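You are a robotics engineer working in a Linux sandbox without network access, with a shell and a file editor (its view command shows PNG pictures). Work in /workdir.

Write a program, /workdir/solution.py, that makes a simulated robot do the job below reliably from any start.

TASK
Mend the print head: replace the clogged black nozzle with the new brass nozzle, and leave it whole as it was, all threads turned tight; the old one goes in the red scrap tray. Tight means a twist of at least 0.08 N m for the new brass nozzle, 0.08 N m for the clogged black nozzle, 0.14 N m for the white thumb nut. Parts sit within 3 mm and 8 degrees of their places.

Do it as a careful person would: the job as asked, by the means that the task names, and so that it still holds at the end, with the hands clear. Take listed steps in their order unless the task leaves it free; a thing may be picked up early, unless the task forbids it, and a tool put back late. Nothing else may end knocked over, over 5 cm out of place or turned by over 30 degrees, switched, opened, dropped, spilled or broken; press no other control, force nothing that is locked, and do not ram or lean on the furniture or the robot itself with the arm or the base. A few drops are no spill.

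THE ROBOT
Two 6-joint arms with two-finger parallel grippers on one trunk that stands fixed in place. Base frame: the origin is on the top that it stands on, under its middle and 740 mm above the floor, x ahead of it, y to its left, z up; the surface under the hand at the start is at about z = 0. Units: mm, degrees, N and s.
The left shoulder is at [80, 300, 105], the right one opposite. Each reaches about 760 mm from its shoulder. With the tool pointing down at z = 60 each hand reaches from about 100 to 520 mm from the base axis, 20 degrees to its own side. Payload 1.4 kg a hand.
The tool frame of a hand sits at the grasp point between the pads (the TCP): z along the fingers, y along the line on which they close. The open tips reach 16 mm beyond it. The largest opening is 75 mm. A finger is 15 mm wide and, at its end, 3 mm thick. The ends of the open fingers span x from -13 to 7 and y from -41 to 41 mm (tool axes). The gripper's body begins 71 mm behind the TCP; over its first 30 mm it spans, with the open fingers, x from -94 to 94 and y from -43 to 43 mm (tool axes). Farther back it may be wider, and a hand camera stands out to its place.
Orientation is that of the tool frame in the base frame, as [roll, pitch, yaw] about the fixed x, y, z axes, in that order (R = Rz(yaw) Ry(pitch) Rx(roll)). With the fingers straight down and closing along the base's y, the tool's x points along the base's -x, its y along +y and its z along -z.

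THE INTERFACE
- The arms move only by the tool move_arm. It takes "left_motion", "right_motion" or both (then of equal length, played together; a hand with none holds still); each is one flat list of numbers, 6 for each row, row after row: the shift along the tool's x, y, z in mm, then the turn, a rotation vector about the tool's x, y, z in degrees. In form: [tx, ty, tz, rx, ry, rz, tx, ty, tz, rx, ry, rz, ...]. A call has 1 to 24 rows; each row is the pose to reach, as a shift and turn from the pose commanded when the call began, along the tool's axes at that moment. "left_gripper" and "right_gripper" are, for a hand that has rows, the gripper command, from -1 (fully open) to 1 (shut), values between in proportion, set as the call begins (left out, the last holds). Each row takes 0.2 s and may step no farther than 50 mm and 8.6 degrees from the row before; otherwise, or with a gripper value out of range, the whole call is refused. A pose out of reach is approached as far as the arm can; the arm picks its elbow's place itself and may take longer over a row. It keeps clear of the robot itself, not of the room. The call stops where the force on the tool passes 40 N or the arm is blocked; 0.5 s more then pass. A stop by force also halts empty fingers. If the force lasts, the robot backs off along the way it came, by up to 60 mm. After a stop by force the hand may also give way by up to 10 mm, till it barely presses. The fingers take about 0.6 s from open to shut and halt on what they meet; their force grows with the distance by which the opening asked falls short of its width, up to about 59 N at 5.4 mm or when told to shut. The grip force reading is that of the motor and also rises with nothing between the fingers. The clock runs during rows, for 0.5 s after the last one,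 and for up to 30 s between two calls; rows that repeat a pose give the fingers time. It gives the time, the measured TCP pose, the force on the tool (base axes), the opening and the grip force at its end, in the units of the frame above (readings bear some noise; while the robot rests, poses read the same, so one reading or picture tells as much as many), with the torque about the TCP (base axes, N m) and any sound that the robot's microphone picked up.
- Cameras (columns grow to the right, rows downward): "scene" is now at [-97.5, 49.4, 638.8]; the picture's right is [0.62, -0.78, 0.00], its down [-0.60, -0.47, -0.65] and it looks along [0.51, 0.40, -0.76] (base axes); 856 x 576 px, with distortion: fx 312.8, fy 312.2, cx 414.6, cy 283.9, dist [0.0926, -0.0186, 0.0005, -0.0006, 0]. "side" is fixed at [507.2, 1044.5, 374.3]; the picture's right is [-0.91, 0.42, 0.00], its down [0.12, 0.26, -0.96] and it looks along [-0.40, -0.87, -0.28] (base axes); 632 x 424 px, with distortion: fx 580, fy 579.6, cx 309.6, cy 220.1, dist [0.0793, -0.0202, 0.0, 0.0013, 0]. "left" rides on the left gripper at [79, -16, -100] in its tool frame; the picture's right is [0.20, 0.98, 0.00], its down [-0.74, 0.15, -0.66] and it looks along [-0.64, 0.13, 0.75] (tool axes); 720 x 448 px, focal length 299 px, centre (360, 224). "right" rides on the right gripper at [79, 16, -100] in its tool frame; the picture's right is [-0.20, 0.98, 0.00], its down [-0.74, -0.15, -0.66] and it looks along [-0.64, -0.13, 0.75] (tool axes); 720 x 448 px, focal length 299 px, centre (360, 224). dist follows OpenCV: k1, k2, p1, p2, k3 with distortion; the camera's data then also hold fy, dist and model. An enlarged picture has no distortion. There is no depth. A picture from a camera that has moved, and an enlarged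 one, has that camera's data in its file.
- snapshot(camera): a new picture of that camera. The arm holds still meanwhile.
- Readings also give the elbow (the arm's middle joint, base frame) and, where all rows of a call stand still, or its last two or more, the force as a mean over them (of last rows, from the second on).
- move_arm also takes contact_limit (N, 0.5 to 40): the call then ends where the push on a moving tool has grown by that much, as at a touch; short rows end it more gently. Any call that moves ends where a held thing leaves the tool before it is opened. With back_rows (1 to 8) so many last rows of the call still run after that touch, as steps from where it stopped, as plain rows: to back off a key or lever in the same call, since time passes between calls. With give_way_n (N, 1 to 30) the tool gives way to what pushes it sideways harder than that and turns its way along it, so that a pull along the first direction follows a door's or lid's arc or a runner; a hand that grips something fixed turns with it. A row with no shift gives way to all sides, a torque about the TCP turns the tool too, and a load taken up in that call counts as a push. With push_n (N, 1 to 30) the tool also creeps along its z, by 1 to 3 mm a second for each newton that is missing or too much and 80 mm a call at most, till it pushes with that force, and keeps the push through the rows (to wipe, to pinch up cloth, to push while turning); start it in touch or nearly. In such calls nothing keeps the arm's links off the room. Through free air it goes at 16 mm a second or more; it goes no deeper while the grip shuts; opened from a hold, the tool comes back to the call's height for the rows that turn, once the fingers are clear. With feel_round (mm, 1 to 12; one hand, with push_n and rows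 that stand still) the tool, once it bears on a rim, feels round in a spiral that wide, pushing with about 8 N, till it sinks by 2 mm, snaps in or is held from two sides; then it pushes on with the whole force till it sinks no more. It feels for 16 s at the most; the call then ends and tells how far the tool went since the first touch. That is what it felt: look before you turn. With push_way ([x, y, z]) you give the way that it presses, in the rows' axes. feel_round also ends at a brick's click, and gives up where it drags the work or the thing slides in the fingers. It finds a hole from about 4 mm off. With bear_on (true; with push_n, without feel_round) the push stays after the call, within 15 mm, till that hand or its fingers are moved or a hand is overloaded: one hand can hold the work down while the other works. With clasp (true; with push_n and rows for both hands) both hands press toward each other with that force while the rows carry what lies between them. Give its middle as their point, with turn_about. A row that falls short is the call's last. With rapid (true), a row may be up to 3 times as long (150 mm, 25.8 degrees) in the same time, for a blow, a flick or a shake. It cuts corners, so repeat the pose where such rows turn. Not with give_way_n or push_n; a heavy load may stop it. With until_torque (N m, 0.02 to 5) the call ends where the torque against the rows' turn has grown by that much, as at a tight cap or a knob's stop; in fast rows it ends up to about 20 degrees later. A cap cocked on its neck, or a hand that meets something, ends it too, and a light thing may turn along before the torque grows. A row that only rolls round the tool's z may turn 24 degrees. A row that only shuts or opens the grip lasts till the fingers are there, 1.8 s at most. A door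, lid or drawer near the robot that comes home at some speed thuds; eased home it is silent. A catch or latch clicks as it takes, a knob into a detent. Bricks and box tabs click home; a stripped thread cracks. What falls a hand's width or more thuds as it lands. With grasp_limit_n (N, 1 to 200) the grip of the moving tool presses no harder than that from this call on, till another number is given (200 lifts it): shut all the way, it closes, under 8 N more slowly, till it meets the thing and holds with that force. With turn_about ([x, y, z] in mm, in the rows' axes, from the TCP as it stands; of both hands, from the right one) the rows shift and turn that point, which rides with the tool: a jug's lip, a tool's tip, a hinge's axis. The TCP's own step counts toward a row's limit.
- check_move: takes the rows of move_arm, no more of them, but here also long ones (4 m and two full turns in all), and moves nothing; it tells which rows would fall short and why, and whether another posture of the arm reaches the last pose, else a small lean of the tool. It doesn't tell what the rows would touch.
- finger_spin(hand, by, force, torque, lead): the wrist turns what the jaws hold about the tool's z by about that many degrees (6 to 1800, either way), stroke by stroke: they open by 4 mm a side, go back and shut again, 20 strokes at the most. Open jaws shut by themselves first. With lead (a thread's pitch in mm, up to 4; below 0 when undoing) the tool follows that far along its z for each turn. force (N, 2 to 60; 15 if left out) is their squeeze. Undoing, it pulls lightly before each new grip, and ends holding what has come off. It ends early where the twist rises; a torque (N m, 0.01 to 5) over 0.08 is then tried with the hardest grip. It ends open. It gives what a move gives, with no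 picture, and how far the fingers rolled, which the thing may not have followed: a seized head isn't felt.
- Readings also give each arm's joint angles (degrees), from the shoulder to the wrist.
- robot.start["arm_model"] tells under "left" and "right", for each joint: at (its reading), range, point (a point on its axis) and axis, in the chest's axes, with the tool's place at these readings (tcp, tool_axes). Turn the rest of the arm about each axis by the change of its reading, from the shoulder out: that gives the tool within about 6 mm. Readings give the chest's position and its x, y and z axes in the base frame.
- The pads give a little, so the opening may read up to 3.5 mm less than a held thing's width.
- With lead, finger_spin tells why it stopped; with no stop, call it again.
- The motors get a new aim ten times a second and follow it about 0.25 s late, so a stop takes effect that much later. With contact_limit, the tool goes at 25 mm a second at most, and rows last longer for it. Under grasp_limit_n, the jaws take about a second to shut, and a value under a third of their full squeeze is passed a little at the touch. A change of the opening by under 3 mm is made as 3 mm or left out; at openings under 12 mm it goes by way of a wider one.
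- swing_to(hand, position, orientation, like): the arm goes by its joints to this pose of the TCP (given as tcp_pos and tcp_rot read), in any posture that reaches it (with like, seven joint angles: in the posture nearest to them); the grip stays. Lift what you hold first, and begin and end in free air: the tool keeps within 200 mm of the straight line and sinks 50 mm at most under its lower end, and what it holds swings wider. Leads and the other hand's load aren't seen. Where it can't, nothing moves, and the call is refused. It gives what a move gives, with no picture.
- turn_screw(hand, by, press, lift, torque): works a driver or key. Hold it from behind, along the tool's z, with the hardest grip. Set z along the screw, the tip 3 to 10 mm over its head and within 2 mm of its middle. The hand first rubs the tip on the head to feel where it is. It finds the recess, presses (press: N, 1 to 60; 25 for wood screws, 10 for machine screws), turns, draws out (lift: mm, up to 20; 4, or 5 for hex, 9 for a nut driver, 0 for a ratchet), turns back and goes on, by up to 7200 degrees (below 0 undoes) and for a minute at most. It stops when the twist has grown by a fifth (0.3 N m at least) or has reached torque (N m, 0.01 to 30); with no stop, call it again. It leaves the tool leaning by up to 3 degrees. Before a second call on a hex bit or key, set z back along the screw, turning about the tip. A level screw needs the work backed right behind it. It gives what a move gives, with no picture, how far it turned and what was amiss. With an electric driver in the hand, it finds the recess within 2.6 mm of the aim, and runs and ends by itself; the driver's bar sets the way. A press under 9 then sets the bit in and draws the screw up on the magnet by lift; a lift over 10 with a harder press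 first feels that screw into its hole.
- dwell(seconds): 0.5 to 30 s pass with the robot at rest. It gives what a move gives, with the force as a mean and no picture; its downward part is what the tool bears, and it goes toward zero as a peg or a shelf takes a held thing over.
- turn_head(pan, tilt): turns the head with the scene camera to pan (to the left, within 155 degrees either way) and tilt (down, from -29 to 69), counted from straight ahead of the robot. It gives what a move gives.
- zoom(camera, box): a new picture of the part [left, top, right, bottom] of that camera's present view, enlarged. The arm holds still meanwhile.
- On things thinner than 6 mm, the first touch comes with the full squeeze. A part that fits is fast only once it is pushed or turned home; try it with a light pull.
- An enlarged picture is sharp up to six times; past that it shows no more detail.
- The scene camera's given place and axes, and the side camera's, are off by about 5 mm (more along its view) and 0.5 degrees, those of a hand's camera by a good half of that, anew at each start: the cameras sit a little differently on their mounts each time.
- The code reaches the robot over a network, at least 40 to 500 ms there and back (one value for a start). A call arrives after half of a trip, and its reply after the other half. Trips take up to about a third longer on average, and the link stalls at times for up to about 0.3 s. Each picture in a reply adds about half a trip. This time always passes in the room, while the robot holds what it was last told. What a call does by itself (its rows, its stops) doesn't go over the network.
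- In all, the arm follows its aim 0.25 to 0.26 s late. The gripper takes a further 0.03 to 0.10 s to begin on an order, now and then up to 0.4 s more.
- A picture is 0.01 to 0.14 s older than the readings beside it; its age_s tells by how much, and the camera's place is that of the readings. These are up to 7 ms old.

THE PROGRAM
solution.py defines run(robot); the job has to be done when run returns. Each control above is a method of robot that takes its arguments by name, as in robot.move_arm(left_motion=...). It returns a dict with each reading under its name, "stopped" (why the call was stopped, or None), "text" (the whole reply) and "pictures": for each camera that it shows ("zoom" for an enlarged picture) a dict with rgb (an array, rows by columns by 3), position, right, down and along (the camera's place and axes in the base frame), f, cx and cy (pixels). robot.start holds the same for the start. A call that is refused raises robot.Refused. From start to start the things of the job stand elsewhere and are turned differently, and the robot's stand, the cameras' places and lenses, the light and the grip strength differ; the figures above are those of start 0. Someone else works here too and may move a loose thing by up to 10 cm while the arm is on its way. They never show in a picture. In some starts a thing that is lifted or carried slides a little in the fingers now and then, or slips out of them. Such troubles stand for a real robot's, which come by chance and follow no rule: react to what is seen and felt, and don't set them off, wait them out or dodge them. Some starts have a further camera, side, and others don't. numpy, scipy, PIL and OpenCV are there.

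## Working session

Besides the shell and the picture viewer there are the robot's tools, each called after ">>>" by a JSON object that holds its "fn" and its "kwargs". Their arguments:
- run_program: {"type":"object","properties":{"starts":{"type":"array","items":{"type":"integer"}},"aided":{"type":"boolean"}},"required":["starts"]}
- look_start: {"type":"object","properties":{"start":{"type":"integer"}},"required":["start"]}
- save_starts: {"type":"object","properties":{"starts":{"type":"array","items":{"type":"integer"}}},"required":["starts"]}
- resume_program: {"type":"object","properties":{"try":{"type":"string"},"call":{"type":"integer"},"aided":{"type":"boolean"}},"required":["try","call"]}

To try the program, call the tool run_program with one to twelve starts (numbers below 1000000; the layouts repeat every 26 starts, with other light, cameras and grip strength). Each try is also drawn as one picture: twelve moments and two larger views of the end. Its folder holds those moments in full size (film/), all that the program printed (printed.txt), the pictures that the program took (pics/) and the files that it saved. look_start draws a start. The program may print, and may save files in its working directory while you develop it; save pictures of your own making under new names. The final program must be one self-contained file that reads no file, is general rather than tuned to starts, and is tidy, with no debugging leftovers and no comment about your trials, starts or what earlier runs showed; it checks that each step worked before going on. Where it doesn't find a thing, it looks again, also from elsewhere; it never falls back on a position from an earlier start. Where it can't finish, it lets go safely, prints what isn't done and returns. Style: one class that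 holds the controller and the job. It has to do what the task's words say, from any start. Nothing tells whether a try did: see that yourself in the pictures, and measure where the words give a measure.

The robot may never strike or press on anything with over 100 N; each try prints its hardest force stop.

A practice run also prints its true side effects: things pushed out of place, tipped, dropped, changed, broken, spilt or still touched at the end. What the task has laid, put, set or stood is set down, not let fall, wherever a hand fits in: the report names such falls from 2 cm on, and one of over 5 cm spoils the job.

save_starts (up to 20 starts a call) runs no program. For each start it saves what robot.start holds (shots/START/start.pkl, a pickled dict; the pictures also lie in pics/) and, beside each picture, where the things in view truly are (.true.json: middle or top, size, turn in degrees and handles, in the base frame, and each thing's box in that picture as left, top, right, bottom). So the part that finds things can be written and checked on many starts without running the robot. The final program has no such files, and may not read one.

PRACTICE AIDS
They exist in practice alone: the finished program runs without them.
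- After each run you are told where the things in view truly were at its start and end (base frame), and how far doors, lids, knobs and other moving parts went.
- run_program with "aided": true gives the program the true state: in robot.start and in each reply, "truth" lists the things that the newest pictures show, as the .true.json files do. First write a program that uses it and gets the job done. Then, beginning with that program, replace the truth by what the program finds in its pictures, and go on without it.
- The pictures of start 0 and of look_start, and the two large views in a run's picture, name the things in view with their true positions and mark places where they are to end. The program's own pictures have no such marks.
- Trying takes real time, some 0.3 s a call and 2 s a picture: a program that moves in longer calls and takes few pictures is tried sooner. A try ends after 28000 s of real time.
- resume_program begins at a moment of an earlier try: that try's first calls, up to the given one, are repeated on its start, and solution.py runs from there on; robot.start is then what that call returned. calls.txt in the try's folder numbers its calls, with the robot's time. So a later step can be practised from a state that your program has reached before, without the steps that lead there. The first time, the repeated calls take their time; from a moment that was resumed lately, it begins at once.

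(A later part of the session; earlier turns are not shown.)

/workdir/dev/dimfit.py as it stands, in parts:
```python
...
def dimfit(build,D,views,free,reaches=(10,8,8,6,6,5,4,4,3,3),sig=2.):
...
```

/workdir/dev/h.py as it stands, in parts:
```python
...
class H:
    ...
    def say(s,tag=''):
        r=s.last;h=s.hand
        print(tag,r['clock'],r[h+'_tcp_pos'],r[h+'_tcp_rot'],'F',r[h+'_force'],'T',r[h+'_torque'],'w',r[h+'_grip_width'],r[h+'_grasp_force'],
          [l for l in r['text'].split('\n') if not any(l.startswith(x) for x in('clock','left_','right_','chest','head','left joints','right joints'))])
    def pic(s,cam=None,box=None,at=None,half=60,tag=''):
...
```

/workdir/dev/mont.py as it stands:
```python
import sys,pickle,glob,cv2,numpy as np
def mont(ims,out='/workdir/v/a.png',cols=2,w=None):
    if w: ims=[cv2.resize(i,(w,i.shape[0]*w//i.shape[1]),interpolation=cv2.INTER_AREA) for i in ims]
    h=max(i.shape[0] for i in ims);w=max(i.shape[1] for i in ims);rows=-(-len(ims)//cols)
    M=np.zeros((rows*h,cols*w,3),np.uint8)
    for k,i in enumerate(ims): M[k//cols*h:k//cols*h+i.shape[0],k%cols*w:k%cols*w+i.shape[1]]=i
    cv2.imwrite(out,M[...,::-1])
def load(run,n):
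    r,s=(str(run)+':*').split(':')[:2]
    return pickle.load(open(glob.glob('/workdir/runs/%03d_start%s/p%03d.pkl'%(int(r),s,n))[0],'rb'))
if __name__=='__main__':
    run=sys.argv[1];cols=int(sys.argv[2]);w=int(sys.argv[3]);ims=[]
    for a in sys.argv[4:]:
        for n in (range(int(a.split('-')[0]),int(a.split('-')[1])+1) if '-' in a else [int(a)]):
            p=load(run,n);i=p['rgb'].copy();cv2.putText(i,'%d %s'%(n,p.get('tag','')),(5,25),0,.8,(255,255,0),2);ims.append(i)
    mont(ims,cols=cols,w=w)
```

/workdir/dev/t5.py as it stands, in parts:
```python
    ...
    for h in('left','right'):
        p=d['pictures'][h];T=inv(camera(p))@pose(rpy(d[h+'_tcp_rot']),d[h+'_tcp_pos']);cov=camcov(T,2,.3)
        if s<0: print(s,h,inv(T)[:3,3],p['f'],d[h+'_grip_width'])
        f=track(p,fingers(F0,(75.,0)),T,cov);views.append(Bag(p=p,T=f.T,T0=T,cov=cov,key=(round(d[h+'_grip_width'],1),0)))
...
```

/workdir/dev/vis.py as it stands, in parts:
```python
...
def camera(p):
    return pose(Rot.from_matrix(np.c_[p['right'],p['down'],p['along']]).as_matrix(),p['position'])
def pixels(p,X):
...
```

```bash
cd /workdir
mkdir -p src; cat > src/a_geometry.py <<'E'
from types import SimpleNamespace as Bag

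import cv2
import numpy as np
from scipy.spatial import ConvexHull
from scipy.spatial.transform import Rotation

DEG = np.pi / 180
UP = np.array([0.0, 0.0, 1.0])


# ---------------------------------------------------------------- poses (4 x 4, mm)

def unit(v):
    return v / np.maximum(np.linalg.norm(v, axis=-1, keepdims=True), 1e-12)


def turn(vector):
    return Rotation.from_rotvec(vector).as_matrix()


def pose(position=(0, 0, 0), axes=np.eye(3)):
    T = np.eye(4)
    T[:3, :3], T[:3, 3] = axes, position
    return T


def upright(position, yaw=0.0):
    return pose(position, turn(UP * yaw))


def inverse(T):
    return pose(-T[:3, :3].T @ T[:3, 3], T[:3, :3].T)


def carry(T, points):
    return np.asarray(points, float) @ T[:3, :3].T + T[:3, 3]


def nudge(T, step):
    """T shifted by step[:3] and turned by step[3:] in its own axes."""
    return T @ pose(step[:3], turn(step[3:]))


def offset(A, B):
    """The step that nudges A to B."""
    D = inverse(A) @ B
    return np.r_[D[:3, 3], Rotation.from_matrix(D[:3, :3]).as_rotvec()]


def shifted(T, shift):
    return pose(T[:3, 3] + shift, T[:3, :3])


def heading(v):
    return np.arctan2(v[1], v[0])


def level(angle):
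    return np.array([np.cos(angle), np.sin(angle), 0.0])


def angle_between(a, b):
    return np.arccos(np.clip(unit(a) @ unit(b), -1, 1))


def pointing_down(position, yaw):
    """Tool pose with the fingers straight down and the camera towards yaw."""
    return pose(position, np.c_[level(yaw), level(yaw - np.pi / 2), -UP])


def spread(mm, degrees):
    """Covariance of a pose from its deviations along and about its own axes."""
    return np.diag(np.r_[np.ones(3) * mm, np.ones(3) * degrees * DEG] ** 2 + 1e-10)

E
cat > src/b_solids.py <<'E'

# ---------------------------------------------------------------- shapes of the things

GREY, BLACK, WHITE, STEEL = (120, 118, 115), (40, 39, 38), (185, 182, 178), (112, 112, 116)
ORANGE, BLUE, RED, GREEN = (200, 88, 35), (30, 75, 150), (140, 25, 25), (25, 110, 50)
BRASS, ALLOY = (165, 120, 30), (165, 165, 165)


def solid(points, colour, weight=1.0):
    """A convex body; weight tells how much its edges count in a picture."""
    hull = ConvexHull(np.asarray(points, float))
    normals = hull.equations[:, :3]
    edges = [[*hull.points[np.delete(corners, k)], normals[i], normals[j]]
             for i, (corners, near) in enumerate(zip(hull.simplices, hull.neighbors))
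             for k, j in enumerate(near) if j > i and normals[i] @ normals[j] < 0.99999]
    centre = hull.points.mean(0)
    return Bag(points=hull.points, planes=np.unique(hull.equations.round(6) + 0.0, axis=0),
               edges=np.array(edges), tone=np.log(np.array(colour) + 10.0), weight=weight,
               centre=centre, radius=np.linalg.norm(hull.points - centre, axis=1).max())


def box(x, y, z, colour, weight=1.0, chamfer=0.0):
    cuts = chamfer * (1 - np.eye(3))
    return solid([(x[i] + c[0] * (1 - 2 * i), y[j] + c[1] * (1 - 2 * j), z[k] + c[2] * (1 - 2 * k))
                  for i in (0, 1) for j in (0, 1) for k in (0, 1) for c in cuts], colour, weight)


def lathe(profile, colour, at=(0, 0), weight=1.0, sides=36):
    a = np.arange(sides) * 2 * np.pi / sides
    return solid(np.vstack([np.c_[at[0] + r * np.cos(a), at[1] + r * np.sin(a), np.full(sides, z)]
                            for r, z in profile]), colour, weight)


def rod(radius, z, colour, at=(0, 0), weight=1.0, sides=36):
    return lathe([(radius, z[0]), (radius, z[1])], colour, at, weight, sides)


def fingers(opening):
    """The two fingers in the tool's frame."""
    pad = [(x, y + thick, z) for thick in (0, 2)
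           for x, y, z in ((4.8, -0.3, 13), (-6, -0.3, 13), (4.8, 1.5, -36), (-47.5, 1.5, -36))]
    tip = [(x, y, z) for x, z in ((5.15, 14.3), (6.4, 13), (-5.8, 14.3)) for y in (0.2, 2.55)]
    knee = [(x, y, -12.4) for x in (6.4, -28.2) for y in (0.8, 7)]
    root = [(x, y, -36) for x in (6.4, -46.8) for y in (1.4, 16.6)]
    foot = [(x, y, -70) for x in (6.4, -95) for y in (-2, 26)]
    return [solid([(x, side * (opening / 2 + y), z) for x, y, z in points], BLACK, weight)
            for side in (-1, 1)
            for points, weight in ((pad, 1), (tip + knee, 1), (knee + root, 1), (root + foot, 0))]


# The print head's frame lies on the table under the nozzle, with x towards the stud.
STUD = np.array([42.0, 0.0, 0.0])
HEAD = [box((-54.3, 82), (-40.9, 40.9), (0, 9.8), STEEL, 0.7),
        box((-27.2, 54.8), (-22.8, 22.8), (7.4, 42.4), BLACK, chamfer=2.4),
        box((-35.3, -27.5), (-21.8, 21.8), (9.8, 30.4), STEEL),
        box((55.1, 62.7), (-21.8, 21.8), (9.8, 30.4), STEEL),
        box((31.4, 52.4), (-16.5, 16.5), (42.4, 82), BLACK),
        rod(11, (42.4, 64), RED, weight=0),
        *[rod(3.2, (9.8, 11), STEEL, (x, y), 2, 16) for x in (-48, 76) for y in (-34, 34)]]

# Each part's frame lies at the middle of the place where it is gripped.
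NUT = [rod(11, (-4.3, 4.5), WHITE), rod(3.15, (3, 4.55), (110, 108, 105), sides=20)]
DUCT = [rod(19, (4, 8), ORANGE, (-42, 0)), rod(8.5, (7, 8.05), (30, 40, 70), (-42, 0)),
        box((-25.1, -11.6), (-12.9, 12.9), (-4.2, 8), ORANGE),
        box((-10.9, 10.9), (-16.9, 16.9), (-8, 8), ORANGE),
        *[rod(2.4, (7, 8.05), (70, 35, 20), (0, y), sides=16) for y in (-12, 12)],
        *[solid(carry(upright((-42, 0, 0), a * DEG),
                      [(x, y, z) for x in (11.4, 14.9) for y in (-3.25, 3.25) for z in (7, 8.05)]), BLACK)
          for a in (120.5, 180, 239.5)]]
SOCK = [rod(14, (-19, 8), BLUE)]
NOZZLE = [rod(9, (-4.5, 4.5), BRASS), rod(3, (-16.5, -4.5), BRASS, sides=20),
          lathe([(4, 4.5), (4, 13), (0.6, 16.5)], BRASS, sides=20)]
E
cat > src/c_vision.py <<'E'

# ---------------------------------------------------------------- fitting shapes to pictures

def camera_pose(picture):
    axes = np.c_[picture["right"], picture["down"], picture["along"]]
    return pose(picture["position"], Rotation.from_matrix(axes).as_matrix())


def pixels(picture, points):
    """Where points in the camera's frame show."""
    x = points[..., :2] / np.maximum(points[..., 2:], 1.0)
    if "dist" in picture:
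        r = np.minimum((x * x).sum(-1, keepdims=True), 4.0)
        x = x * (1 + picture["dist"][0] * r + picture["dist"][1] * r * r)
    return x * [picture["f"], picture.get("fy", picture["f"])] + [picture["cx"], picture["cy"]]


def first_hits(things, rays):
    """Depth, normal and tone where rays meet things, given as (solids, pose in the camera)."""
    depth, normal = np.full(len(rays), np.inf), np.zeros((len(rays), 3))
    tone = np.tile(np.log(np.array(GREY) + 10.0), (len(rays), 1))
    for solids, T in things:
        eye, ways = inverse(T)[:3, 3], rays @ T[:3, :3]
        for s in solids:
            centre = s.centre - eye
            near = np.flatnonzero(centre @ centre - (ways @ centre) ** 2 < s.radius ** 2)
            if len(near):
                slope = ways[near] @ s.planes[:, :3].T + 1e-12
                t = -(s.planes[:, :3] @ eye + s.planes[:, 3]) / slope
                entries = np.where(slope < 0, t, -np.inf)
                entry = entries.max(1)
                hit = (entry > 0) & (entry < np.minimum(np.where(slope >= 0, t, np.inf).min(1), depth[near]))
                i = near[hit]
                depth[i], tone[i] = entry[hit], s.tone
                normal[i] = s.planes[entries[hit].argmax(1), :3] @ T[:3, :3].T
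    return depth, normal, tone


def outline(picture, solids, T, others=(), count=1400):
    """Points on the visible edges of the solids, with the change of colour expected across each."""
    eye, solids_used = inverse(T)[:3, 3], [s for s in solids if s.weight > 0]
    a, b, n1, n2 = np.concatenate([s.edges for s in solids_used]).transpose(1, 0, 2)
    owner = np.concatenate([np.full(len(s.edges), k) for k, s in enumerate(solids) if s.weight > 0])
    front1, front2 = ((eye - a) * n1).sum(1) > 0, ((eye - a) * n2).sum(1) > 0
    shows = (front1 != front2) | (front1 & ((n1 * n2).sum(1) < 0.8))
    run = np.r_[0, np.cumsum(np.linalg.norm(b - a, axis=1) * shows)]
    at = (np.arange(count) + 0.5) * run[-1] / count
    i = np.searchsorted(run, at) - 1
    points = a[i] + (b - a)[i] * ((at - run[i]) / np.diff(run)[i])[:, None]
    X = carry(T, points)
    uv, ray, distance = pixels(picture, X), unit(X), np.linalg.norm(X, axis=1)
    along = unit(b - a)[i] @ T[:3, :3].T
    across = unit(np.cross(along, ray))
    gap = across * np.maximum(1.5 / picture["f"], 0.25 / distance)[:, None]
    things = [(solids, T), *others]
    (d0, _, _), (d1, m1, t1), (d2, m2, t2) = (first_hits(things, unit(ray + k * gap)) for k in (0, 1, -1))
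    step = t1 - t2
    seamless = (np.abs(step).sum(1) < 1e-6) & ((m1 * m2).sum(1) > 0.9) & (np.maximum(d1, d2) < distance + 1)
    keep = ((X[:, 2] > 20) & (uv > 4).all(1) & (uv < np.array(picture["rgb"].shape[1::-1]) - 5).all(1)
            & (d0 > distance - 0.3) & (np.minimum(d1, d2) > distance - 4) & ~seamless
            & (np.abs((along * ray).sum(1)) < 0.97))
    tangent, normal = unit(pixels(picture, X + 0.1 * along) - uv), pixels(picture, X + 0.1 * across) - uv
    normal = unit(normal - tangent * (normal * tangent).sum(1, keepdims=True))
    step = step - 0.5 * step.mean(1, keepdims=True)
    contrast = np.linalg.norm(step, axis=1)
    signed = contrast > 0.25
    weight = np.array([s.weight for s in solids])[owner[i]] * np.where(signed, 1, 0.6)
    return Bag(points=points[keep], normal=normal[keep], signed=signed[keep], contrast=contrast[keep],
               way=np.where(signed[:, None], unit(step), 3 ** -0.5)[keep], weight=weight[keep],
               owner=owner[i][keep])


def tones(picture, blur):
    """Logarithmic colours, in which brightness counts half as much as hue."""
    if ("tones", blur) not in picture:
        tone = np.log(cv2.GaussianBlur(picture["rgb"].astype(np.float32), (0, 0), blur) + 10)
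        picture["tones", blur] = tone - 0.5 * tone.mean(2, keepdims=True)
    return picture["tones", blur]


def sample(image, uv):
    return cv2.remap(image, (uv - 0.5).astype(np.float32), None, cv2.INTER_LINEAR,
                     borderMode=cv2.BORDER_REPLICATE)


def edge_motion(picture, edges, T):
    """The edge points' pixels, and how far each moves along its normal when T is nudged."""
    X = carry(T, edges.points)
    uv = pixels(picture, X)
    G = np.stack([((pixels(picture, X + 0.05 * T[:3, k]) - uv) * edges.normal).sum(1) / 0.05
                  for k in range(3)], 1)
    return uv, np.c_[G, np.cross(edges.points, G)]


def nearest_edges(picture, edges, uv, reach):
    """How far along its normal each point finds a matching edge, and how clear that is."""
    blur, steps = 1.0 if reach < 8 else 2.0, np.arange(-reach - 2, reach + 3)
    line = uv[:, None] + steps[:, None] * edges.normal[:, None]
    aside = 1.5 * blur * edges.normal[:, None, ::-1] * [-1, 1]
    tone = sum(sample(tones(picture, blur), line + k * aside) for k in (-1, 0, 1)) / 3
    g = ((tone[:, 2:] - tone[:, :-2]) * edges.way[:, None]).sum(2) * 1.25 * np.hypot(blur, 1)
    g = np.where(edges.signed[:, None], np.maximum(g, 0), np.abs(g))
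    middle, steps, full = g[:, 1:-1], steps[2:-2], np.where(edges.signed, 0.25 * edges.contrast, 0.05)
    peak = (middle >= g[:, :-2]) & (middle > g[:, 2:])
    k = (peak * middle / (middle + full[:, None]) * np.exp(-0.5 * (steps / (0.6 * reach)) ** 2)).argmax(1)
    i = np.arange(len(k))
    a, b, c = g[i, k], g[i, k + 1], g[i, k + 2]
    miss = steps[k] + np.clip(0.5 * (a - c) / np.minimum(a - 2 * b + c, -1e-9), -0.5, 0.5)
    return miss, peak[i, k] * b ** 2 / (b ** 2 + full ** 2)


def refine(picture, solids, T, guess, cov, others=(), reaches=(10, 6, 4, 3, 3)):
    """Pulls the pose T onto the picture's edges; score is the share of the edges that are found."""
    prior = np.linalg.inv(cov)
    for n, reach in enumerate(reaches):
        if n % 2 == 0:
            edges = outline(picture, solids, T, others)
        if len(edges.points) < 30:
            return Bag(pose=T, info=np.zeros((6, 6)), score=0.0, edges=edges, found=np.zeros(len(edges.points)))
        uv, J = edge_motion(picture, edges, T)
        miss, clear = nearest_edges(picture, edges, uv, reach)
        step, scale = np.zeros(6), max(0.35 * reach, 0.8)
        for _ in range(5):
            w = edges.weight * clear / (1 + ((miss - J @ step) / scale) ** 2) ** 2
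            w = w * min(1, 60 / len(miss)) / scale ** 2
            info = (J.T * w) @ J
            step = np.linalg.solve(info + prior, (J.T * w) @ miss - prior @ offset(guess, T))
        T = nudge(T, step)
    found = clear * np.exp(-0.5 * ((miss - J @ step) / 1.5) ** 2)
    return Bag(pose=T, info=info, score=found @ edges.weight / edges.weight.sum(), edges=edges, found=found)


def search(picture, solids, guess, cov, others=(), seed=0, tries=1500):
    """Coarse to fine random search among the poses that cov allows."""
    random, mean, width, prior = np.random.default_rng(seed), np.zeros(6), cov, np.linalg.inv(cov)
    for _ in range(8):
        edges = outline(picture, solids, nudge(guess, mean), others, 400)
        if len(edges.points) < 10:
            break
        J = edge_motion(picture, edges, nudge(guess, mean))[1]
        doubt = np.sqrt(((J @ width) * J).sum(1).mean())
        if doubt < 2:
            break
        blur = float(np.clip(2 ** np.round(np.log2(doubt / 4)), 1, 8))
        steps = mean + random.standard_normal((tries, 6)) @ np.linalg.cholesky(width).T
        steps[0] = mean
        uv = pixels(picture, carry(guess, edges.points @ turn(steps[:, 3:]).transpose(0, 2, 1) + steps[:, None, :3]))
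        tone, aside = tones(picture, blur), 1.2 * blur * edges.normal
        g = ((sample(tone, uv + aside) - sample(tone, uv - aside)) * edges.way).sum(2)
        g = np.where(edges.signed, g, 0.4 * np.abs(g)) / (np.abs(g) + np.where(edges.signed, 0.5 * edges.contrast, 0.15))
        score = g @ edges.weight / edges.weight.sum() - 0.002 * ((steps @ prior) * steps).sum(1)
        best = steps[np.argsort(-score)[:tries // 30]]
        share = np.linspace(2, 0.2, len(best)) / (1.1 * len(best))
        mean = share @ best
        width = 1.3 * ((best - mean).T * share) @ (best - mean) + 0.05 * width
    return nudge(guess, mean)


def track(picture, solids, guess, cov, others=()):
    """The best fit of the solids near the guessed pose (in the camera's frame)."""
    starts = [guess] + [search(picture, solids, guess, cov, others, seed) for seed in (0, 1)]
    return max((refine(picture, solids, T, guess, cov, others) for T in starts), key=lambda fit: fit.score)
E
cat > src/d_arm.py <<'E'

# ---------------------------------------------------------------- the arm's kinematics (radians)

JOINTS = [0, 1, 3, 4, 5, 6]


def arm_model(start, hand):
    model = start["arm_model"][hand]
    chest = pose(start["chest position"], np.array(start["chest axes"]).T)
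    axes = Rotation.from_matrix(np.array(model["tool_axes"]).T).as_matrix()
    ways = unit(np.array(model["axis"])[JOINTS] @ chest[:3, :3].T)
    return Bag(zero=np.array(model["at"])[JOINTS] * DEG, limits=np.array(model["range"])[JOINTS].T * DEG,
               points=carry(chest, np.array(model["point"])[JOINTS]), ways=ways,
               tool=chest @ pose(model["tcp"], axes))


def links(arm, q):
    """How each link lies at the joint angles q, compared with the model's posture."""
    T, frames = np.eye(4), []
    for R, point in zip(turn(arm.ways * (q - arm.zero)[:, None]), arm.points):
        T = T @ pose(point - R @ point, R)
        frames.append(T)
    return np.array(frames)


def forward(arm, q):
    return links(arm, q)[-1] @ arm.tool


def joints_for(arm, target, q):
    """The joint angles near q that put the tool at target, or None; limits are not applied."""
    for _ in range(40):
        frames = links(arm, q)
        T = frames[-1] @ arm.tool
        miss = np.r_[target[:3, 3] - T[:3, 3], 200 * T[:3, :3] @ offset(T, target)[3:]]
        if np.abs(miss).max() < 0.01:
            return q
        ways = np.einsum("kij,kj->ki", frames[:, :3, :3], arm.ways)
        points = np.einsum("kij,kj->ki", frames[:, :3, :3], arm.points) + frames[:, :3, 3]
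        J = np.c_[np.cross(ways, T[:3, 3] - points), 200 * ways].T
        step = np.linalg.solve(J.T @ J + 4 * np.eye(6), J.T @ miss)
        q = q + step * min(1, 0.5 / np.abs(step).max())
    return None
E
cat > src/e_core.py <<'E'

# ---------------------------------------------------------------- the controller and the job

# Parts of the estimate: the joints' constant errors, their play, the hand camera's seat, the print head.
BIAS, PLAY, MOUNT, PLACE = slice(0, 6), slice(6, 12), slice(12, 18), slice(18, 24)
PLAY_SIZE = np.array([0.15, 0.12, 0.12, 0.3, 0.3, 0.4]) * DEG
SHAPES = {"nut": NUT, "duct": DUCT, "sock": SOCK, "new nozzle": NOZZLE}
SEATS = {"nut": pose(STUD + 106.5 * UP), "duct": pose(STUD + 90 * UP), "sock": pose(85 * UP),
         "old nozzle": pose(85.5 * UP), "new nozzle": pose(85.5 * UP)}


class PrintHeadMender:
    def __init__(self, robot):
        self.robot = robot
        self.start = robot.start
        self.reading = robot.start
        self.fitted = ["old nozzle", "sock", "duct", "nut"]
        self.held = None
        self.in_hand = None

    # ------------------------------------------------------------ readings and the estimate

    def choose_hand(self, head):
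        self.hand = "left" if head[1, 3] > 0 else "right"
        self.arm = arm_model(self.start, self.hand)
        self.lens = self.start["pictures"][self.hand]
        self.mount_read = inverse(self.read_pose(self.start)) @ camera_pose(self.lens)
        self.head_guess = head
        self.state = np.zeros(24)
        self.cov = np.diag(np.r_[np.array([1.2, 1.2, 1.2, 2.5, 2.5, 2.5]) * DEG, PLAY_SIZE,
                                 [2.6] * 3, [0.4 * DEG] * 3, 7, 7, 0.3, 0.1 * DEG, 0.1 * DEG, 3 * DEG] ** 2)
        self.q = self.arm.zero
        self.note_pose(self.read_pose(self.reading))

    def read(self, name):
        return np.array(self.reading[f"{self.hand}_{name}"])

    def read_pose(self, reply):
        axes = Rotation.from_euler("xyz", reply[f"{self.hand}_tcp_rot"], degrees=True).as_matrix()
        return pose(reply[f"{self.hand}_tcp_pos"], axes)

    def note_pose(self, tool):
        """Takes a pose as the motors read it; the further a joint went, the less its error is known."""
        q = joints_for(self.arm, tool, self.read("joint angles")[JOINTS] * DEG)
        q = self.read("joint angles")[JOINTS] * DEG if q is None else q
        travel = np.abs(q - self.q)
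        keep = np.ones(24)
        keep[PLAY] = np.exp(-0.1 - travel / (2 * DEG))
        self.state *= keep
        self.cov *= np.outer(keep, keep)
        self.cov[PLAY, PLAY] += np.diag(PLAY_SIZE ** 2 * (1 - keep[PLAY] ** 2))
        self.cov[BIAS, BIAS] += np.diag((0.3 * DEG) ** 2 * travel * [0.2, 1, 1, 1, 0.5, 0.2])
        self.q = q

    def call(self, control, **arguments):
        reply = getattr(self.robot, control)(**arguments)
        if "left_tcp_pos" in reply:
            self.reading = reply
            self.note_pose(self.read_pose(reply))
        return reply

    def error(self):
        return self.state[BIAS] + self.state[PLAY]

    def tool(self, state=None):
        state = self.state if state is None else state
        return forward(self.arm, self.q + state[BIAS] + state[PLAY])

    def mount(self, state=None):
        return nudge(self.mount_read, (self.state if state is None else state)[MOUNT])

    def eye(self, state=None):
        return self.tool(state) @ self.mount(state)

    def head(self, state=None):
        return nudge(self.head_guess, (self.state if state is None else state)[PLACE])

    # ------------------------------------------------------------ looking with the hand camera

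    def picture(self, points, margin=10.0):
        """An enlarged picture of the hand camera that takes in the points."""
        size = np.array(self.lens["rgb"].shape[1::-1])
        X = carry(inverse(self.eye()), points)
        uv = np.clip(pixels(self.lens, X), 0, size)
        half = (np.ptp(uv, axis=0) / 2 + margin * self.lens["f"] / max(X[:, 2].mean(), 50)) / size
        half = np.clip(half.max(), 0.09, 0.49) * size
        middle = np.clip((uv.min(0) + uv.max(0)) / 2, half, size - half)
        corners = [int(v) for v in np.r_[middle - half, middle + half]]
        picture = self.call("zoom", camera=self.hand, box=corners)["pictures"]["zoom"]
        self.note_pose(camera_pose(picture) @ inverse(self.mount_read))
        return picture

    def hand_in_view(self):
        tool = inverse(self.mount())
        load = [(SHAPES[self.held], tool @ self.in_hand)] if self.held else []
        return [(fingers(self.read("grip_width")), tool)] + load

    def head_solids(self):
        return HEAD + [moved(s, SEATS[name]) for name in self.fitted for s in SHAPES.get(name, ())]

    def measure(self, picture, solids, predict, own_cov, others, least):
        """Fits the solids near predict(state), their pose in the camera, and learns from a good fit."""
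        guess = predict(self.state)
        H = np.stack([offset(guess, predict(self.state + 1e-5 * e)) / 1e-5 for e in np.eye(24)], 1)
        cov = H @ self.cov @ H.T + own_cov
        fit = track(picture, solids, guess, 2 * cov + spread(0.5, 0.3), others)
        fit.good = fit.score >= least
        if fit.good:
            seen = refine(picture, solids, fit.pose, guess, cov, others, (3, 3))
            gain = np.linalg.inv(cov)
            miss = gain @ offset(guess, seen.pose)
            gain = gain - gain @ np.linalg.inv(gain + seen.info) @ gain
            self.state = self.state + self.cov @ H.T @ miss
            self.cov = self.cov - self.cov @ H.T @ gain @ H @ self.cov
            fit.pose = seen.pose
        return fit

    def see_fingers(self):
        opening = float(self.read("grip_width"))
        picture = self.picture(carry(self.tool(), [(0, y * (opening / 2 + 8), z) for y in (-1, 1) for z in (16, -22)]), 6)
        return self.measure(picture, fingers(opening), lambda state: inverse(self.mount(state)),
                            spread(0.1, 0.1), (), 0.35).good

    def see_head(self, picture=None):
        if picture is None:
            picture = self.picture(carry(self.head(), [(-30, -25, 30), (60, 25, 30), (-30, 25, 30), (60, -25, 30),
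                                                       (-20, 0, 110), (55, 0, 115)]), 14)
        return self.measure(picture, self.head_solids(), lambda state: inverse(self.eye(state)) @ self.head(state),
                            spread(0.05, 0.05), self.hand_in_view(), 0.35)

    # ------------------------------------------------------------ moving

    def send(self, rows, grip=None, **options):
        options[f"{self.hand}_motion"] = [float(v) for row in rows for v in np.r_[row[:3], row[3:] / DEG]]
        if grip is not None:
            options[f"{self.hand}_gripper"] = float(np.clip(1 - grip / 37.5, -1, 1))
        return self.call("move_arm", **options)

    def move(self, target, pace=25.0, rest=0, **options):
        """Takes the true tool straight to target."""
        q = joints_for(self.arm, target, self.q + self.error())
        step = offset(forward(self.arm, self.q), forward(self.arm, q - self.error()))
        n = int(np.ceil(max(np.linalg.norm(step[:3]) / pace, np.linalg.norm(step[3:]) / (8 * DEG), 1)))
        if n + rest > 24:
            self.move(nudge(self.tool(), offset(self.tool(), target) / 2), pace, **options)
            return self.move(target, pace, rest, **options)
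        return self.send([step * min(k + 1, n) / n for k in range(n + rest)], **options)

    def settle(self, target, mm=0.6, tries=4):
        """Moves to target and corrects what the joints' friction leaves."""
        for _ in range(tries):
            self.move(target, rest=1)
            miss = offset(self.tool(), target)
            if np.linalg.norm(miss[:3]) < mm and np.linalg.norm(miss[3:]) < 1.2 * DEG:
                break

    def set_grip(self, opening, force=None):
        options = {} if force is None else {"grasp_limit_n": force}
        return self.send([np.zeros(6)], opening, **options)
E
cat >> src/b_solids.py <<'E'


def moved(body, T):
    planes = body.planes @ inverse(T)
    edges = np.concatenate([carry(T, body.edges[:, :2]), body.edges[:, 2:] @ T[:3, :3].T], 1)
    return Bag(**{**vars(body), "points": carry(T, body.points), "centre": carry(T, body.centre),
                  "planes": planes, "edges": edges})
E
cat > dev/lib.py <<'E'
"dev access to the source parts + logging"
import glob,pickle,sys,os,time
for _f in sorted(glob.glob('/workdir/src/*.py')): exec(compile(open(_f).read(),_f,'exec'))
np.set_printoptions(precision=2,suppress=True,linewidth=200)
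K=np.array([1,1,1,1/DEG,1/DEG,1/DEG])
def draw(p,fits):
    im=p['rgb'].copy()
    for f in fits:
        for u,g in zip(pixels(p,carry(f.pose,f.edges.points)),f.found):
            im[int(np.clip(u[1],0,im.shape[0]-1)),int(np.clip(u[0],0,im.shape[1]-1))]=(0,255,0) if g>.4 else (255,0,255)
    return im
class Dev(PrintHeadMender):
    def __init__(s,robot):
        s.n=0;s.ncall=0;s.truth={};s.log=open('log.txt','w',buffering=1)
        super().__init__(robot)
        for t in robot.start.get('truth',[]): s.truth[t['name']]=t
    def p(s,*a): print(*a,file=s.log)
    def call(s,control,**a):
        r=super().call(control,**a);s.ncall+=1
        for t in r.get('truth',[]): s.truth[t['name']]=t
        if 'left_tcp_pos' in r and hasattr(s,'hand'):
            T=inverse(s.head())@s.tool()
            ex=[l for l in r['text'].split('\n') if not l.startswith(('clock','left_','right_','chest','head pan','left joints','right joints'))]
            m=a.get(s.hand+'_motion')
            s.p('#%d %.0fs'%(s.ncall,r['clock']),control,np.array(m[-6:]).round(1) if m else '',{k.replace(s.hand+'_',''):(round(v,2) if isinstance(v,float) else v) for k,v in a.items() if 'motion' not in k and k!='hand'} or '',
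              '-> p',T[:3,3].round(1),'z',(T[:2,2]/DEG).round(1),'j6 %.0f'%(s.q[5]/DEG),'F',s.read('force'),'Tz',s.read('torque')[2],'w',s.read('grip_width'),s.read('grasp_force'),*ex)
        return r
    def save(s,p,fits=(),tag=''):
        q={k:v for k,v in p.items() if isinstance(k,str)}
        if hasattr(s,'hand'): q.update(eye=s.eye(),tool=s.tool(),head=s.head(),mount=s.mount(),width=float(s.read('grip_width')),hand=s.hand,in_hand=s.in_hand,held=s.held,fitted=list(s.fitted),q=s.q)
        q.update(tag=tag,fits=list(fits),truth=dict(s.truth));pickle.dump(q,open('p%03d.pkl'%s.n,'wb'));s.n+=1
    def measure(s,picture,solids,predict,own_cov,others,least):
        g=predict(s.state);f=super().measure(picture,solids,predict,own_cov,others,least);tag=sys._getframe(1).f_code.co_name
        s.p('  pic',s.n,tag,'score %.2f n %d'%(f.score,len(f.found)),'surprise',(offset(g,f.pose)*K).round(1));s.save(picture,[f],tag);return f
    def shot(s,points,margin=10,tag=''):
        p=s.picture(np.atleast_2d(points),margin);s.p('  pic',s.n,tag);s.save(p,tag=tag);return p
    def side(s,at,half=45,tag='side',cam='side'):
        p=s.start['pictures'][cam];Hh,W=p['rgb'].shape[:2];u=pixels(p,carry(inverse(camera_pose(p)),[at]))[0]
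        k=min(half*p['f']/np.linalg.norm(np.array(at)-p['position']),Hh/2-1);kw=k*W/Hh;u=np.clip(u,[kw,k],[W-kw,Hh-k])
        p=s.call('zoom',camera=cam,box=[int(u[0]-kw),int(u[1]-k),int(u[0]+kw),int(u[1]+k)])['pictures']['zoom'];s.p('  pic',s.n,tag);s.save(p,tag=tag)
    def tr(s,name):
        t=s.truth.get(name);s.p('  TRUTH',name,t and (t['centre'],t['yaw'],t['tilt'],t['foot_top_z']))
    def checkpoint(s,tag):
        d={k:v for k,v in vars(s).items() if k not in('robot','log')};pickle.dump(d,open('ck_%s.pkl'%tag,'wb'));s.p('CHECKPOINT',tag,'call',s.ncall)
    def restore(s,run,tag):
        d=pickle.load(open(glob.glob('/workdir/runs/%s/ck_%s.pkl'%(run,tag))[0],'rb'));vars(s).update(d);s.n=0
E
python3 - <<'E'
s=open('/workdir/dev/mont.py').read()
s=s.replace("i=p['rgb'].copy();","i=draw(p,p.get('fits',[]));").replace("if __name__=='__main__':","if __name__=='__main__':\n    sys.path.insert(0,'/workdir/dev');from lib import draw")
open('/workdir/dev/mont.py','w').write(s)
E
cat > solution.py <<'E'
import sys;sys.path.insert(0,'/workdir/dev')
from lib import *
def run(robot):
    s=Dev(robot);t=s.truth['heater sock']
    s.choose_hand(upright([*t['centre'][:2],0],t['yaw']*DEG))
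    s.see_fingers();s.set_grip(36);s.see_fingers();s.p('mount',s.state[MOUNT]*K)
    base=s.arm.points[0];c=carry(s.head(),STUD);yaw=heading(base-c)
    s.move(shifted(s.tool(),UP*(150-s.tool()[2,3])))
    for a in (-60,60,0):
        s.move(pointing_down(c+UP*148,yaw+a*DEG));s.see_head()
    s.p('state',s.state.reshape(4,6)*np.array([[57.3]*6,[57.3]*6,K,K]))
    c=carry(s.head(),STUD)
    s.settle(pointing_down(c+UP*132,yaw));s.see_head()
    s.settle(pointing_down(c+UP*116.5,yaw));s.see_head();s.side(c+UP*105)
    s.checkpoint('nut')
    for i in range(4):
        r=s.call('finger_spin',hand=s.hand,by=-720,force=30,lead=-1.0);s.side(c+UP*105);s.tr('white thumb nut')
        s.see_head()
        if s.read('grasp_force')>3: break
    s.checkpoint('nutoff')
E
```

```text
(no output)
```

>>> {"fn": "run_program", "kwargs": {"starts": [1], "aided": true}}

```text
start 1: the program ran to its end; ended at 107 s after 27 calls; force stops 0; side effects: hot duct is still touched; hot nut is still touched; picture: runs/009_start1/film.png
truly, at the start (base frame, mm): fan duct middle [287.0, 317.0, 90.0], turned -135.0 degrees; new brass nozzle middle [132.0, 200.0, 9.0], turned -22.0 degrees; heater sock middle [299.0, 329.0, 80.0], turned -135.0 degrees; white thumb nut middle [269.0, 299.0, 105.0], turned -135.0 degrees; clogged black nozzle middle [299.0, 329.0, 86.0], turned -135.0 degrees; red scrap tray inside top [433.0, 566.0, 4.0], turned -145.0 degrees; print head leaflet middle [527.0, 148.0, 133.0], turned -132.0 degrees; brass brush middle [194.0, -363.0, 9.0], turned -123.0 degrees; red scrap tray middle [433.0, 566.0, 14.0], turned -145.0 degrees; nozzle stand middle [156.0, 114.0, 9.0], turned -128.0 degrees
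truly, at the end (base frame, mm): fan duct middle [288.0, 316.0, 90.0], turned -136.0 degrees; new brass nozzle middle [132.0, 200.0, 9.0], turned -22.0 degrees; heater sock middle [299.0, 329.0, 80.0], turned -135.0 degrees; white thumb nut middle [269.0, 299.0, 105.0], turned 34.0 degrees; clogged black nozzle middle [299.0, 329.0, 86.0], turned -135.0 degrees; red scrap tray inside top [433.0, 566.0, 4.0], turned -145.0 degrees; brass brush middle [194.0, -363.0, 9.0], turned -123.0 degrees; nozzle stand middle [156.0, 114.0, 9.0], turned -128.0 degrees; print head leaflet middle [527.0, 148.0, 133.0], turned -132.0 degrees; red scrap tray middle [433.0, 566.0, 14.0], turned -145.0 degrees
```

```bash
cd /workdir; cat runs/009_start1/log.txt | sed 's/  */ /g'
```

```text
 pic 0 see_fingers score 0.59 n 397 surprise [ 3. -1. 1.8 0.1 0.4 0.1]
#2 1s move_arm [0. 0. 0. 0. 0. 0.] {'gripper': 0.04} -> p [-47.4 93.8 130.6] z [-0. 0.6] j6 1 F [ 0.6 -0.2 0.4] Tz -0.04 w 36.0 0.2
 pic 1 see_fingers score 0.50 n 278 surprise [ 0.1 0. -0.1 -0. 0.2 0. ]
mount [ 0.22 2.37 0.73 -0.5 0.04 -0.14]
#4 2s move_arm [ -0.1 -0.1 -19.4 0. -0. -0. ] -> p [-50.1 95.7 149.5] z [-0.8 1.3] j6 1 F [-6.9 0.2 -2.6] Tz -0.02 w 36.0 0.1
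#5 4s move_arm [132.8 3.7 -2. 0.4 1.6 60.7] -> p [ 45.1 -1.7 150.6] z [ 1. -0.5] j6 -49 F [ 3.3 -0.6 1.5] Tz 0.03 w 36.0 0.1
 pic 2 see_head score 0.67 n 685 surprise [ 0. -3.3 0.9 -0. 0. 2.2]
#7 8s move_arm [ -0.8 3.9 1.5 -0.4 -1.2 -119.5] -> p [ 42.7 0.3 149.3] z [ 0.2 -0.2] j6 49 F [4. 0.7 2.1] Tz -0.05 w 36.0 0.1
 pic 3 see_head score 0.73 n 623 surprise [-3.1 0. 0. -0.1 0.2 1.2]
#9 11s move_arm [-0. -1.5 1.2 0.1 -0.4 54.9] -> p [ 43.9 1.3 148. ] z [-0.1 0.1] j6 6 F [-3.9 1.5 -3.3] Tz 0.06 w 36.0 0.1
 pic 4 see_head score 0.74 n 659 surprise [ 0.5 0.9 0.2 -0. -0. -0.4]
state [[ 0.13 -0.13 0.34 -0.2 -0.11 -2.59]
 [-0.1 -0.01 0.03 0. -0.03 0.1 ]
 [ 0.25 2.49 0.7 -0.45 0.03 -0.14]
 [-0.95 -0.9 0.01 -0.01 -0. -0.11]]
#11 12s move_arm [-0.8 1.4 15.8 0.1 0.1 3.6] -> p [ 39.8 -0.3 133.1] z [ 0. -0.1] j6 1 F [0.1 0.4 3.2] Tz 0.09 w 36.0 0.1
#12 13s move_arm [ 1.4 -1.8 1.1 0.1 -0.1 -0.8] -> p [ 41.2 0.1 131.4] z [-0.1 0. ] j6 1 F [5.3 0.7 1.5] Tz -0.06 w 36.0 0.1
#13 14s move_arm [ 0.6 -0.4 -0.6 0.1 0.1 -1.1] -> p [ 41.5 -0.4 130.8] z [ 0. -0.1] j6 2 F [ 0.7 -0.4 -0.1] Tz -0.09 w 36.0 0.1
#14 15s move_arm [ 0.1 -0.6 -1.2 0.1 -0.1 -0.7] -> p [ 42.7 0.2 131.1] z [-0.1 0. ] j6 3 F [ 2.5 0.8 -0.3] Tz -0.08 w 36.0 0.0
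 pic 5 see_head score 0.72 n 613 surprise [ 0.6 0.2 0.1 -0. -0.1 0. ]
#16 16s move_arm [-0.3 0.2 14.6 0.1 0.2 0.3] -> p [ 43.1 -0.8 119.3] z [-0. -0.1] j6 3 F [-0.6 0.1 1.7] Tz -0.07 w 36.0 0.0
#17 17s move_arm [-1.2 0.1 2.8 0.1 -0.1 0.3] -> p [ 41.2 -0.1 116.9] z [-0.1 0.1] j6 3 F [-0.7 -0.5 2.4] Tz 0.02 w 36.0 0.1
#18 18s move_arm [ 0.7 -0.6 0.4 0. 0.1 0.5] -> p [ 41.9 -0.1 115.4] z [-0.1 0.1] j6 3 F [ 2.2 -0.2 2.2] Tz 0.07 w 36.0 0.0
#19 19s move_arm [ 0.2 -0.1 -1.1 0. 0.1 0.3] -> p [ 42.9 0.6 115.5] z [-0. 0.] j6 3 F [-1.5 1.5 -1.4] Tz 0.09 w 36.0 0.0
 pic 6 see_head score 0.73 n 591 surprise [ 1.2 -0.1 -0.3 -0.1 -0.2 -0.1]
 pic 7 side
CHECKPOINT nut call 21
#22 82s finger_spin {'by': -720, 'force': 30, 'lead': -1.0} -> p [ 43. 2.2 113.4] z [-0.4 -0.5] j6 94 F [-3.6 -1.6 -3.2] Tz 0.08 w 75.2 0.1 fingers rolled: -171.0 strokes: 4
 pic 8 side
 TRUTH white thumb nut ([269.0, 299.0, 105.0], 33.0, 0, [98.0, 111.0])
 pic 9 see_head score 0.62 n 720 surprise [-1.3 -0.2 0.1 0. 0.1 0.2]
#25 107s finger_spin {'by': -720, 'force': 30, 'lead': -1.0} -> p [ 41.8 0.2 112.6] z [0.3 0.1] j6 117 F [ 4.1 -1.2 0.7] Tz -0.11 w 21.2 27.6 fingers rolled: -3.0 strokes: 3 stopped: the arm has no room for the strokes
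 pic 10 side
 TRUTH white thumb nut ([269.0, 299.0, 105.0], 34.0, 0, [98.0, 112.0])
 pic 11 see_head score 0.48 n 688 surprise [-0.8 -0.1 -0.1 -0.1 0.2 -0.1]
CHECKPOINT nutoff call 27
```

```bash
cd /workdir; python3 dev/mont.py 9:1 3 560 1 6 7 8 9 10; cat runs/009_start1/calls.txt | tail -7
```

```text
21 19.5 s zoom
22 82.1 s finger_spin
23 82.1 s zoom
24 82.2 s zoom
25 106.6 s finger_spin
26 106.7 s zoom
27 106.7 s zoom
```

View /workdir/v/a.png

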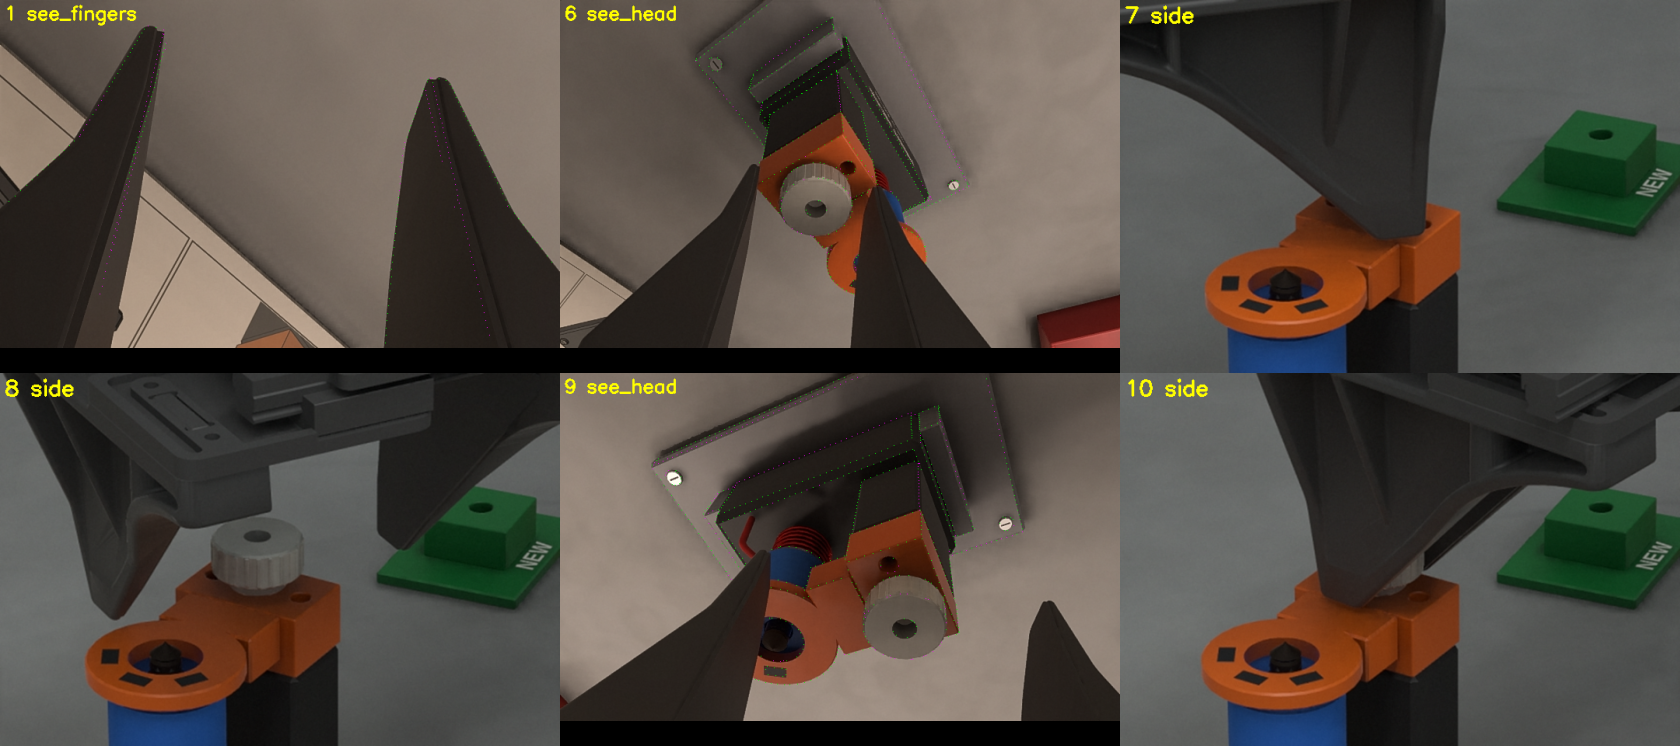

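```bash
cd /workdir; cat >> src/e_core.py <<'E'

    def follow(self, path, **options):
        """Takes the true tool through the poses of path, one row each."""
        here, q, rows = forward(self.arm, self.q), self.q + self.error(), []
        for T in path:
            q = joints_for(self.arm, T, q)
            rows.append(offset(here, forward(self.arm, q - self.error())))
        return self.send(rows, **options)

    def roll(self, start, angle, rise=0.0, pace=7.5 * DEG, **options):
        """Turns the tool from the pose start about the vertical, rising evenly as it goes."""
        n = int(np.ceil(abs(angle) / pace))
        path = [pose(start[:3, 3] + UP * rise * k / n, turn(UP * angle * k / n) @ start[:3, :3]) for k in range(1, n + 1)]
        return self.follow(path, **options)

    def see_part(self, name, guess, cov, picture, others, least=0.35):
        """Pose of a part in the hand camera's frame."""
        return self.measure(picture, SHAPES[name], lambda state: guess, cov, others, least)
E
sed -i "s|s.p('#%d %.0fs'%(s.ncall,r\['clock'\])|s.p('#%d %.0fs/%.0f'%(s.ncall,r['clock'],time.time()-T00)|; s|^K=np|T00=time.time()\nK=np|" dev/lib.py
cat > solution.py <<'E'
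import sys;sys.path.insert(0,'/workdir/dev')
from lib import *
def run(robot):
    s=Dev(robot);s.restore('009_start1','nut')
    c=carry(s.head(),STUD);yaw=heading(s.arm.points[0]-c);s.fitted.remove('nut');z=106.5
    for i in range(7):
        T=pointing_down(c+UP*(z+8.5),yaw-88*DEG)
        s.move(T);s.settle(T,tries=2);s.set_grip(0,30)
        if i==0:
            for k in range(10):
                s.send([np.r_[0,0,0,0,0,-1.5*DEG]]);s.tr('white thumb nut')
            s.roll(pose(T[:3,3],s.tool()[:3,:3]),160*DEG,0.5)
        else: s.roll(T,176*DEG,0.5)
        s.set_grip(30)
        p=s.picture(carry(s.head(),[(-20,-25,30),(60,25,30),(-20,25,30),(60,-25,30),(42,0,125)]),10);s.see_head(p);H=inverse(s.eye())@s.head()
        f=s.see_part('nut',H@pose(STUD+z*UP),spread([.3,.3,1.5],.5),p,s.hand_in_view()+[(s.head_solids(),H)]);P=(inverse(H)@f.pose)[:3,3];z=P[2];s.p('NUT',P);s.tr('white thumb nut')
    s.side(c+UP*105)
    s.checkpoint('nut2')
E
```

```text
(no output)
```

>>> {"fn": "resume_program", "kwargs": {"try": "009_start1", "call": 21, "aided": true}}

```text
start 1: the program ran to its end; ended at 130 s after 60 calls; force stops 0; side effects: none; picture: runs/010_start1/film.png
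truly, at the start (base frame, mm): fan duct middle [287.0, 317.0, 90.0], turned -135.0 degrees; new brass nozzle middle [132.0, 200.0, 9.0], turned -22.0 degrees; heater sock middle [299.0, 329.0, 80.0], turned -135.0 degrees; white thumb nut middle [269.0, 299.0, 105.0], turned -135.0 degrees; clogged black nozzle middle [299.0, 329.0, 86.0], turned -135.0 degrees; red scrap tray inside top [433.0, 566.0, 4.0], turned -145.0 degrees; print head leaflet middle [527.0, 148.0, 133.0], turned -132.0 degrees; brass brush middle [194.0, -363.0, 9.0], turned -123.0 degrees; red scrap tray middle [433.0, 566.0, 14.0], turned -145.0 degrees; nozzle stand middle [156.0, 114.0, 9.0], turned -128.0 degrees
truly, at the end (base frame, mm): fan duct middle [287.0, 317.0, 90.0], turned -135.0 degrees; new brass nozzle middle [132.0, 200.0, 9.0], turned -22.0 degrees; heater sock middle [299.0, 329.0, 80.0], turned -135.0 degrees; white thumb nut middle [269.0, 299.0, 108.0], turned 14.0 degrees; clogged black nozzle middle [299.0, 329.0, 86.0], turned -135.0 degrees; red scrap tray inside top [433.0, 566.0, 4.0], turned -145.0 degrees; brass brush middle [194.0, -363.0, 9.0], turned -123.0 degrees; nozzle stand middle [156.0, 114.0, 9.0], turned -128.0 degrees; print head leaflet middle [527.0, 148.0, 133.0], turned -132.0 degrees; red scrap tray middle [433.0, 566.0, 14.0], turned -145.0 degrees
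```

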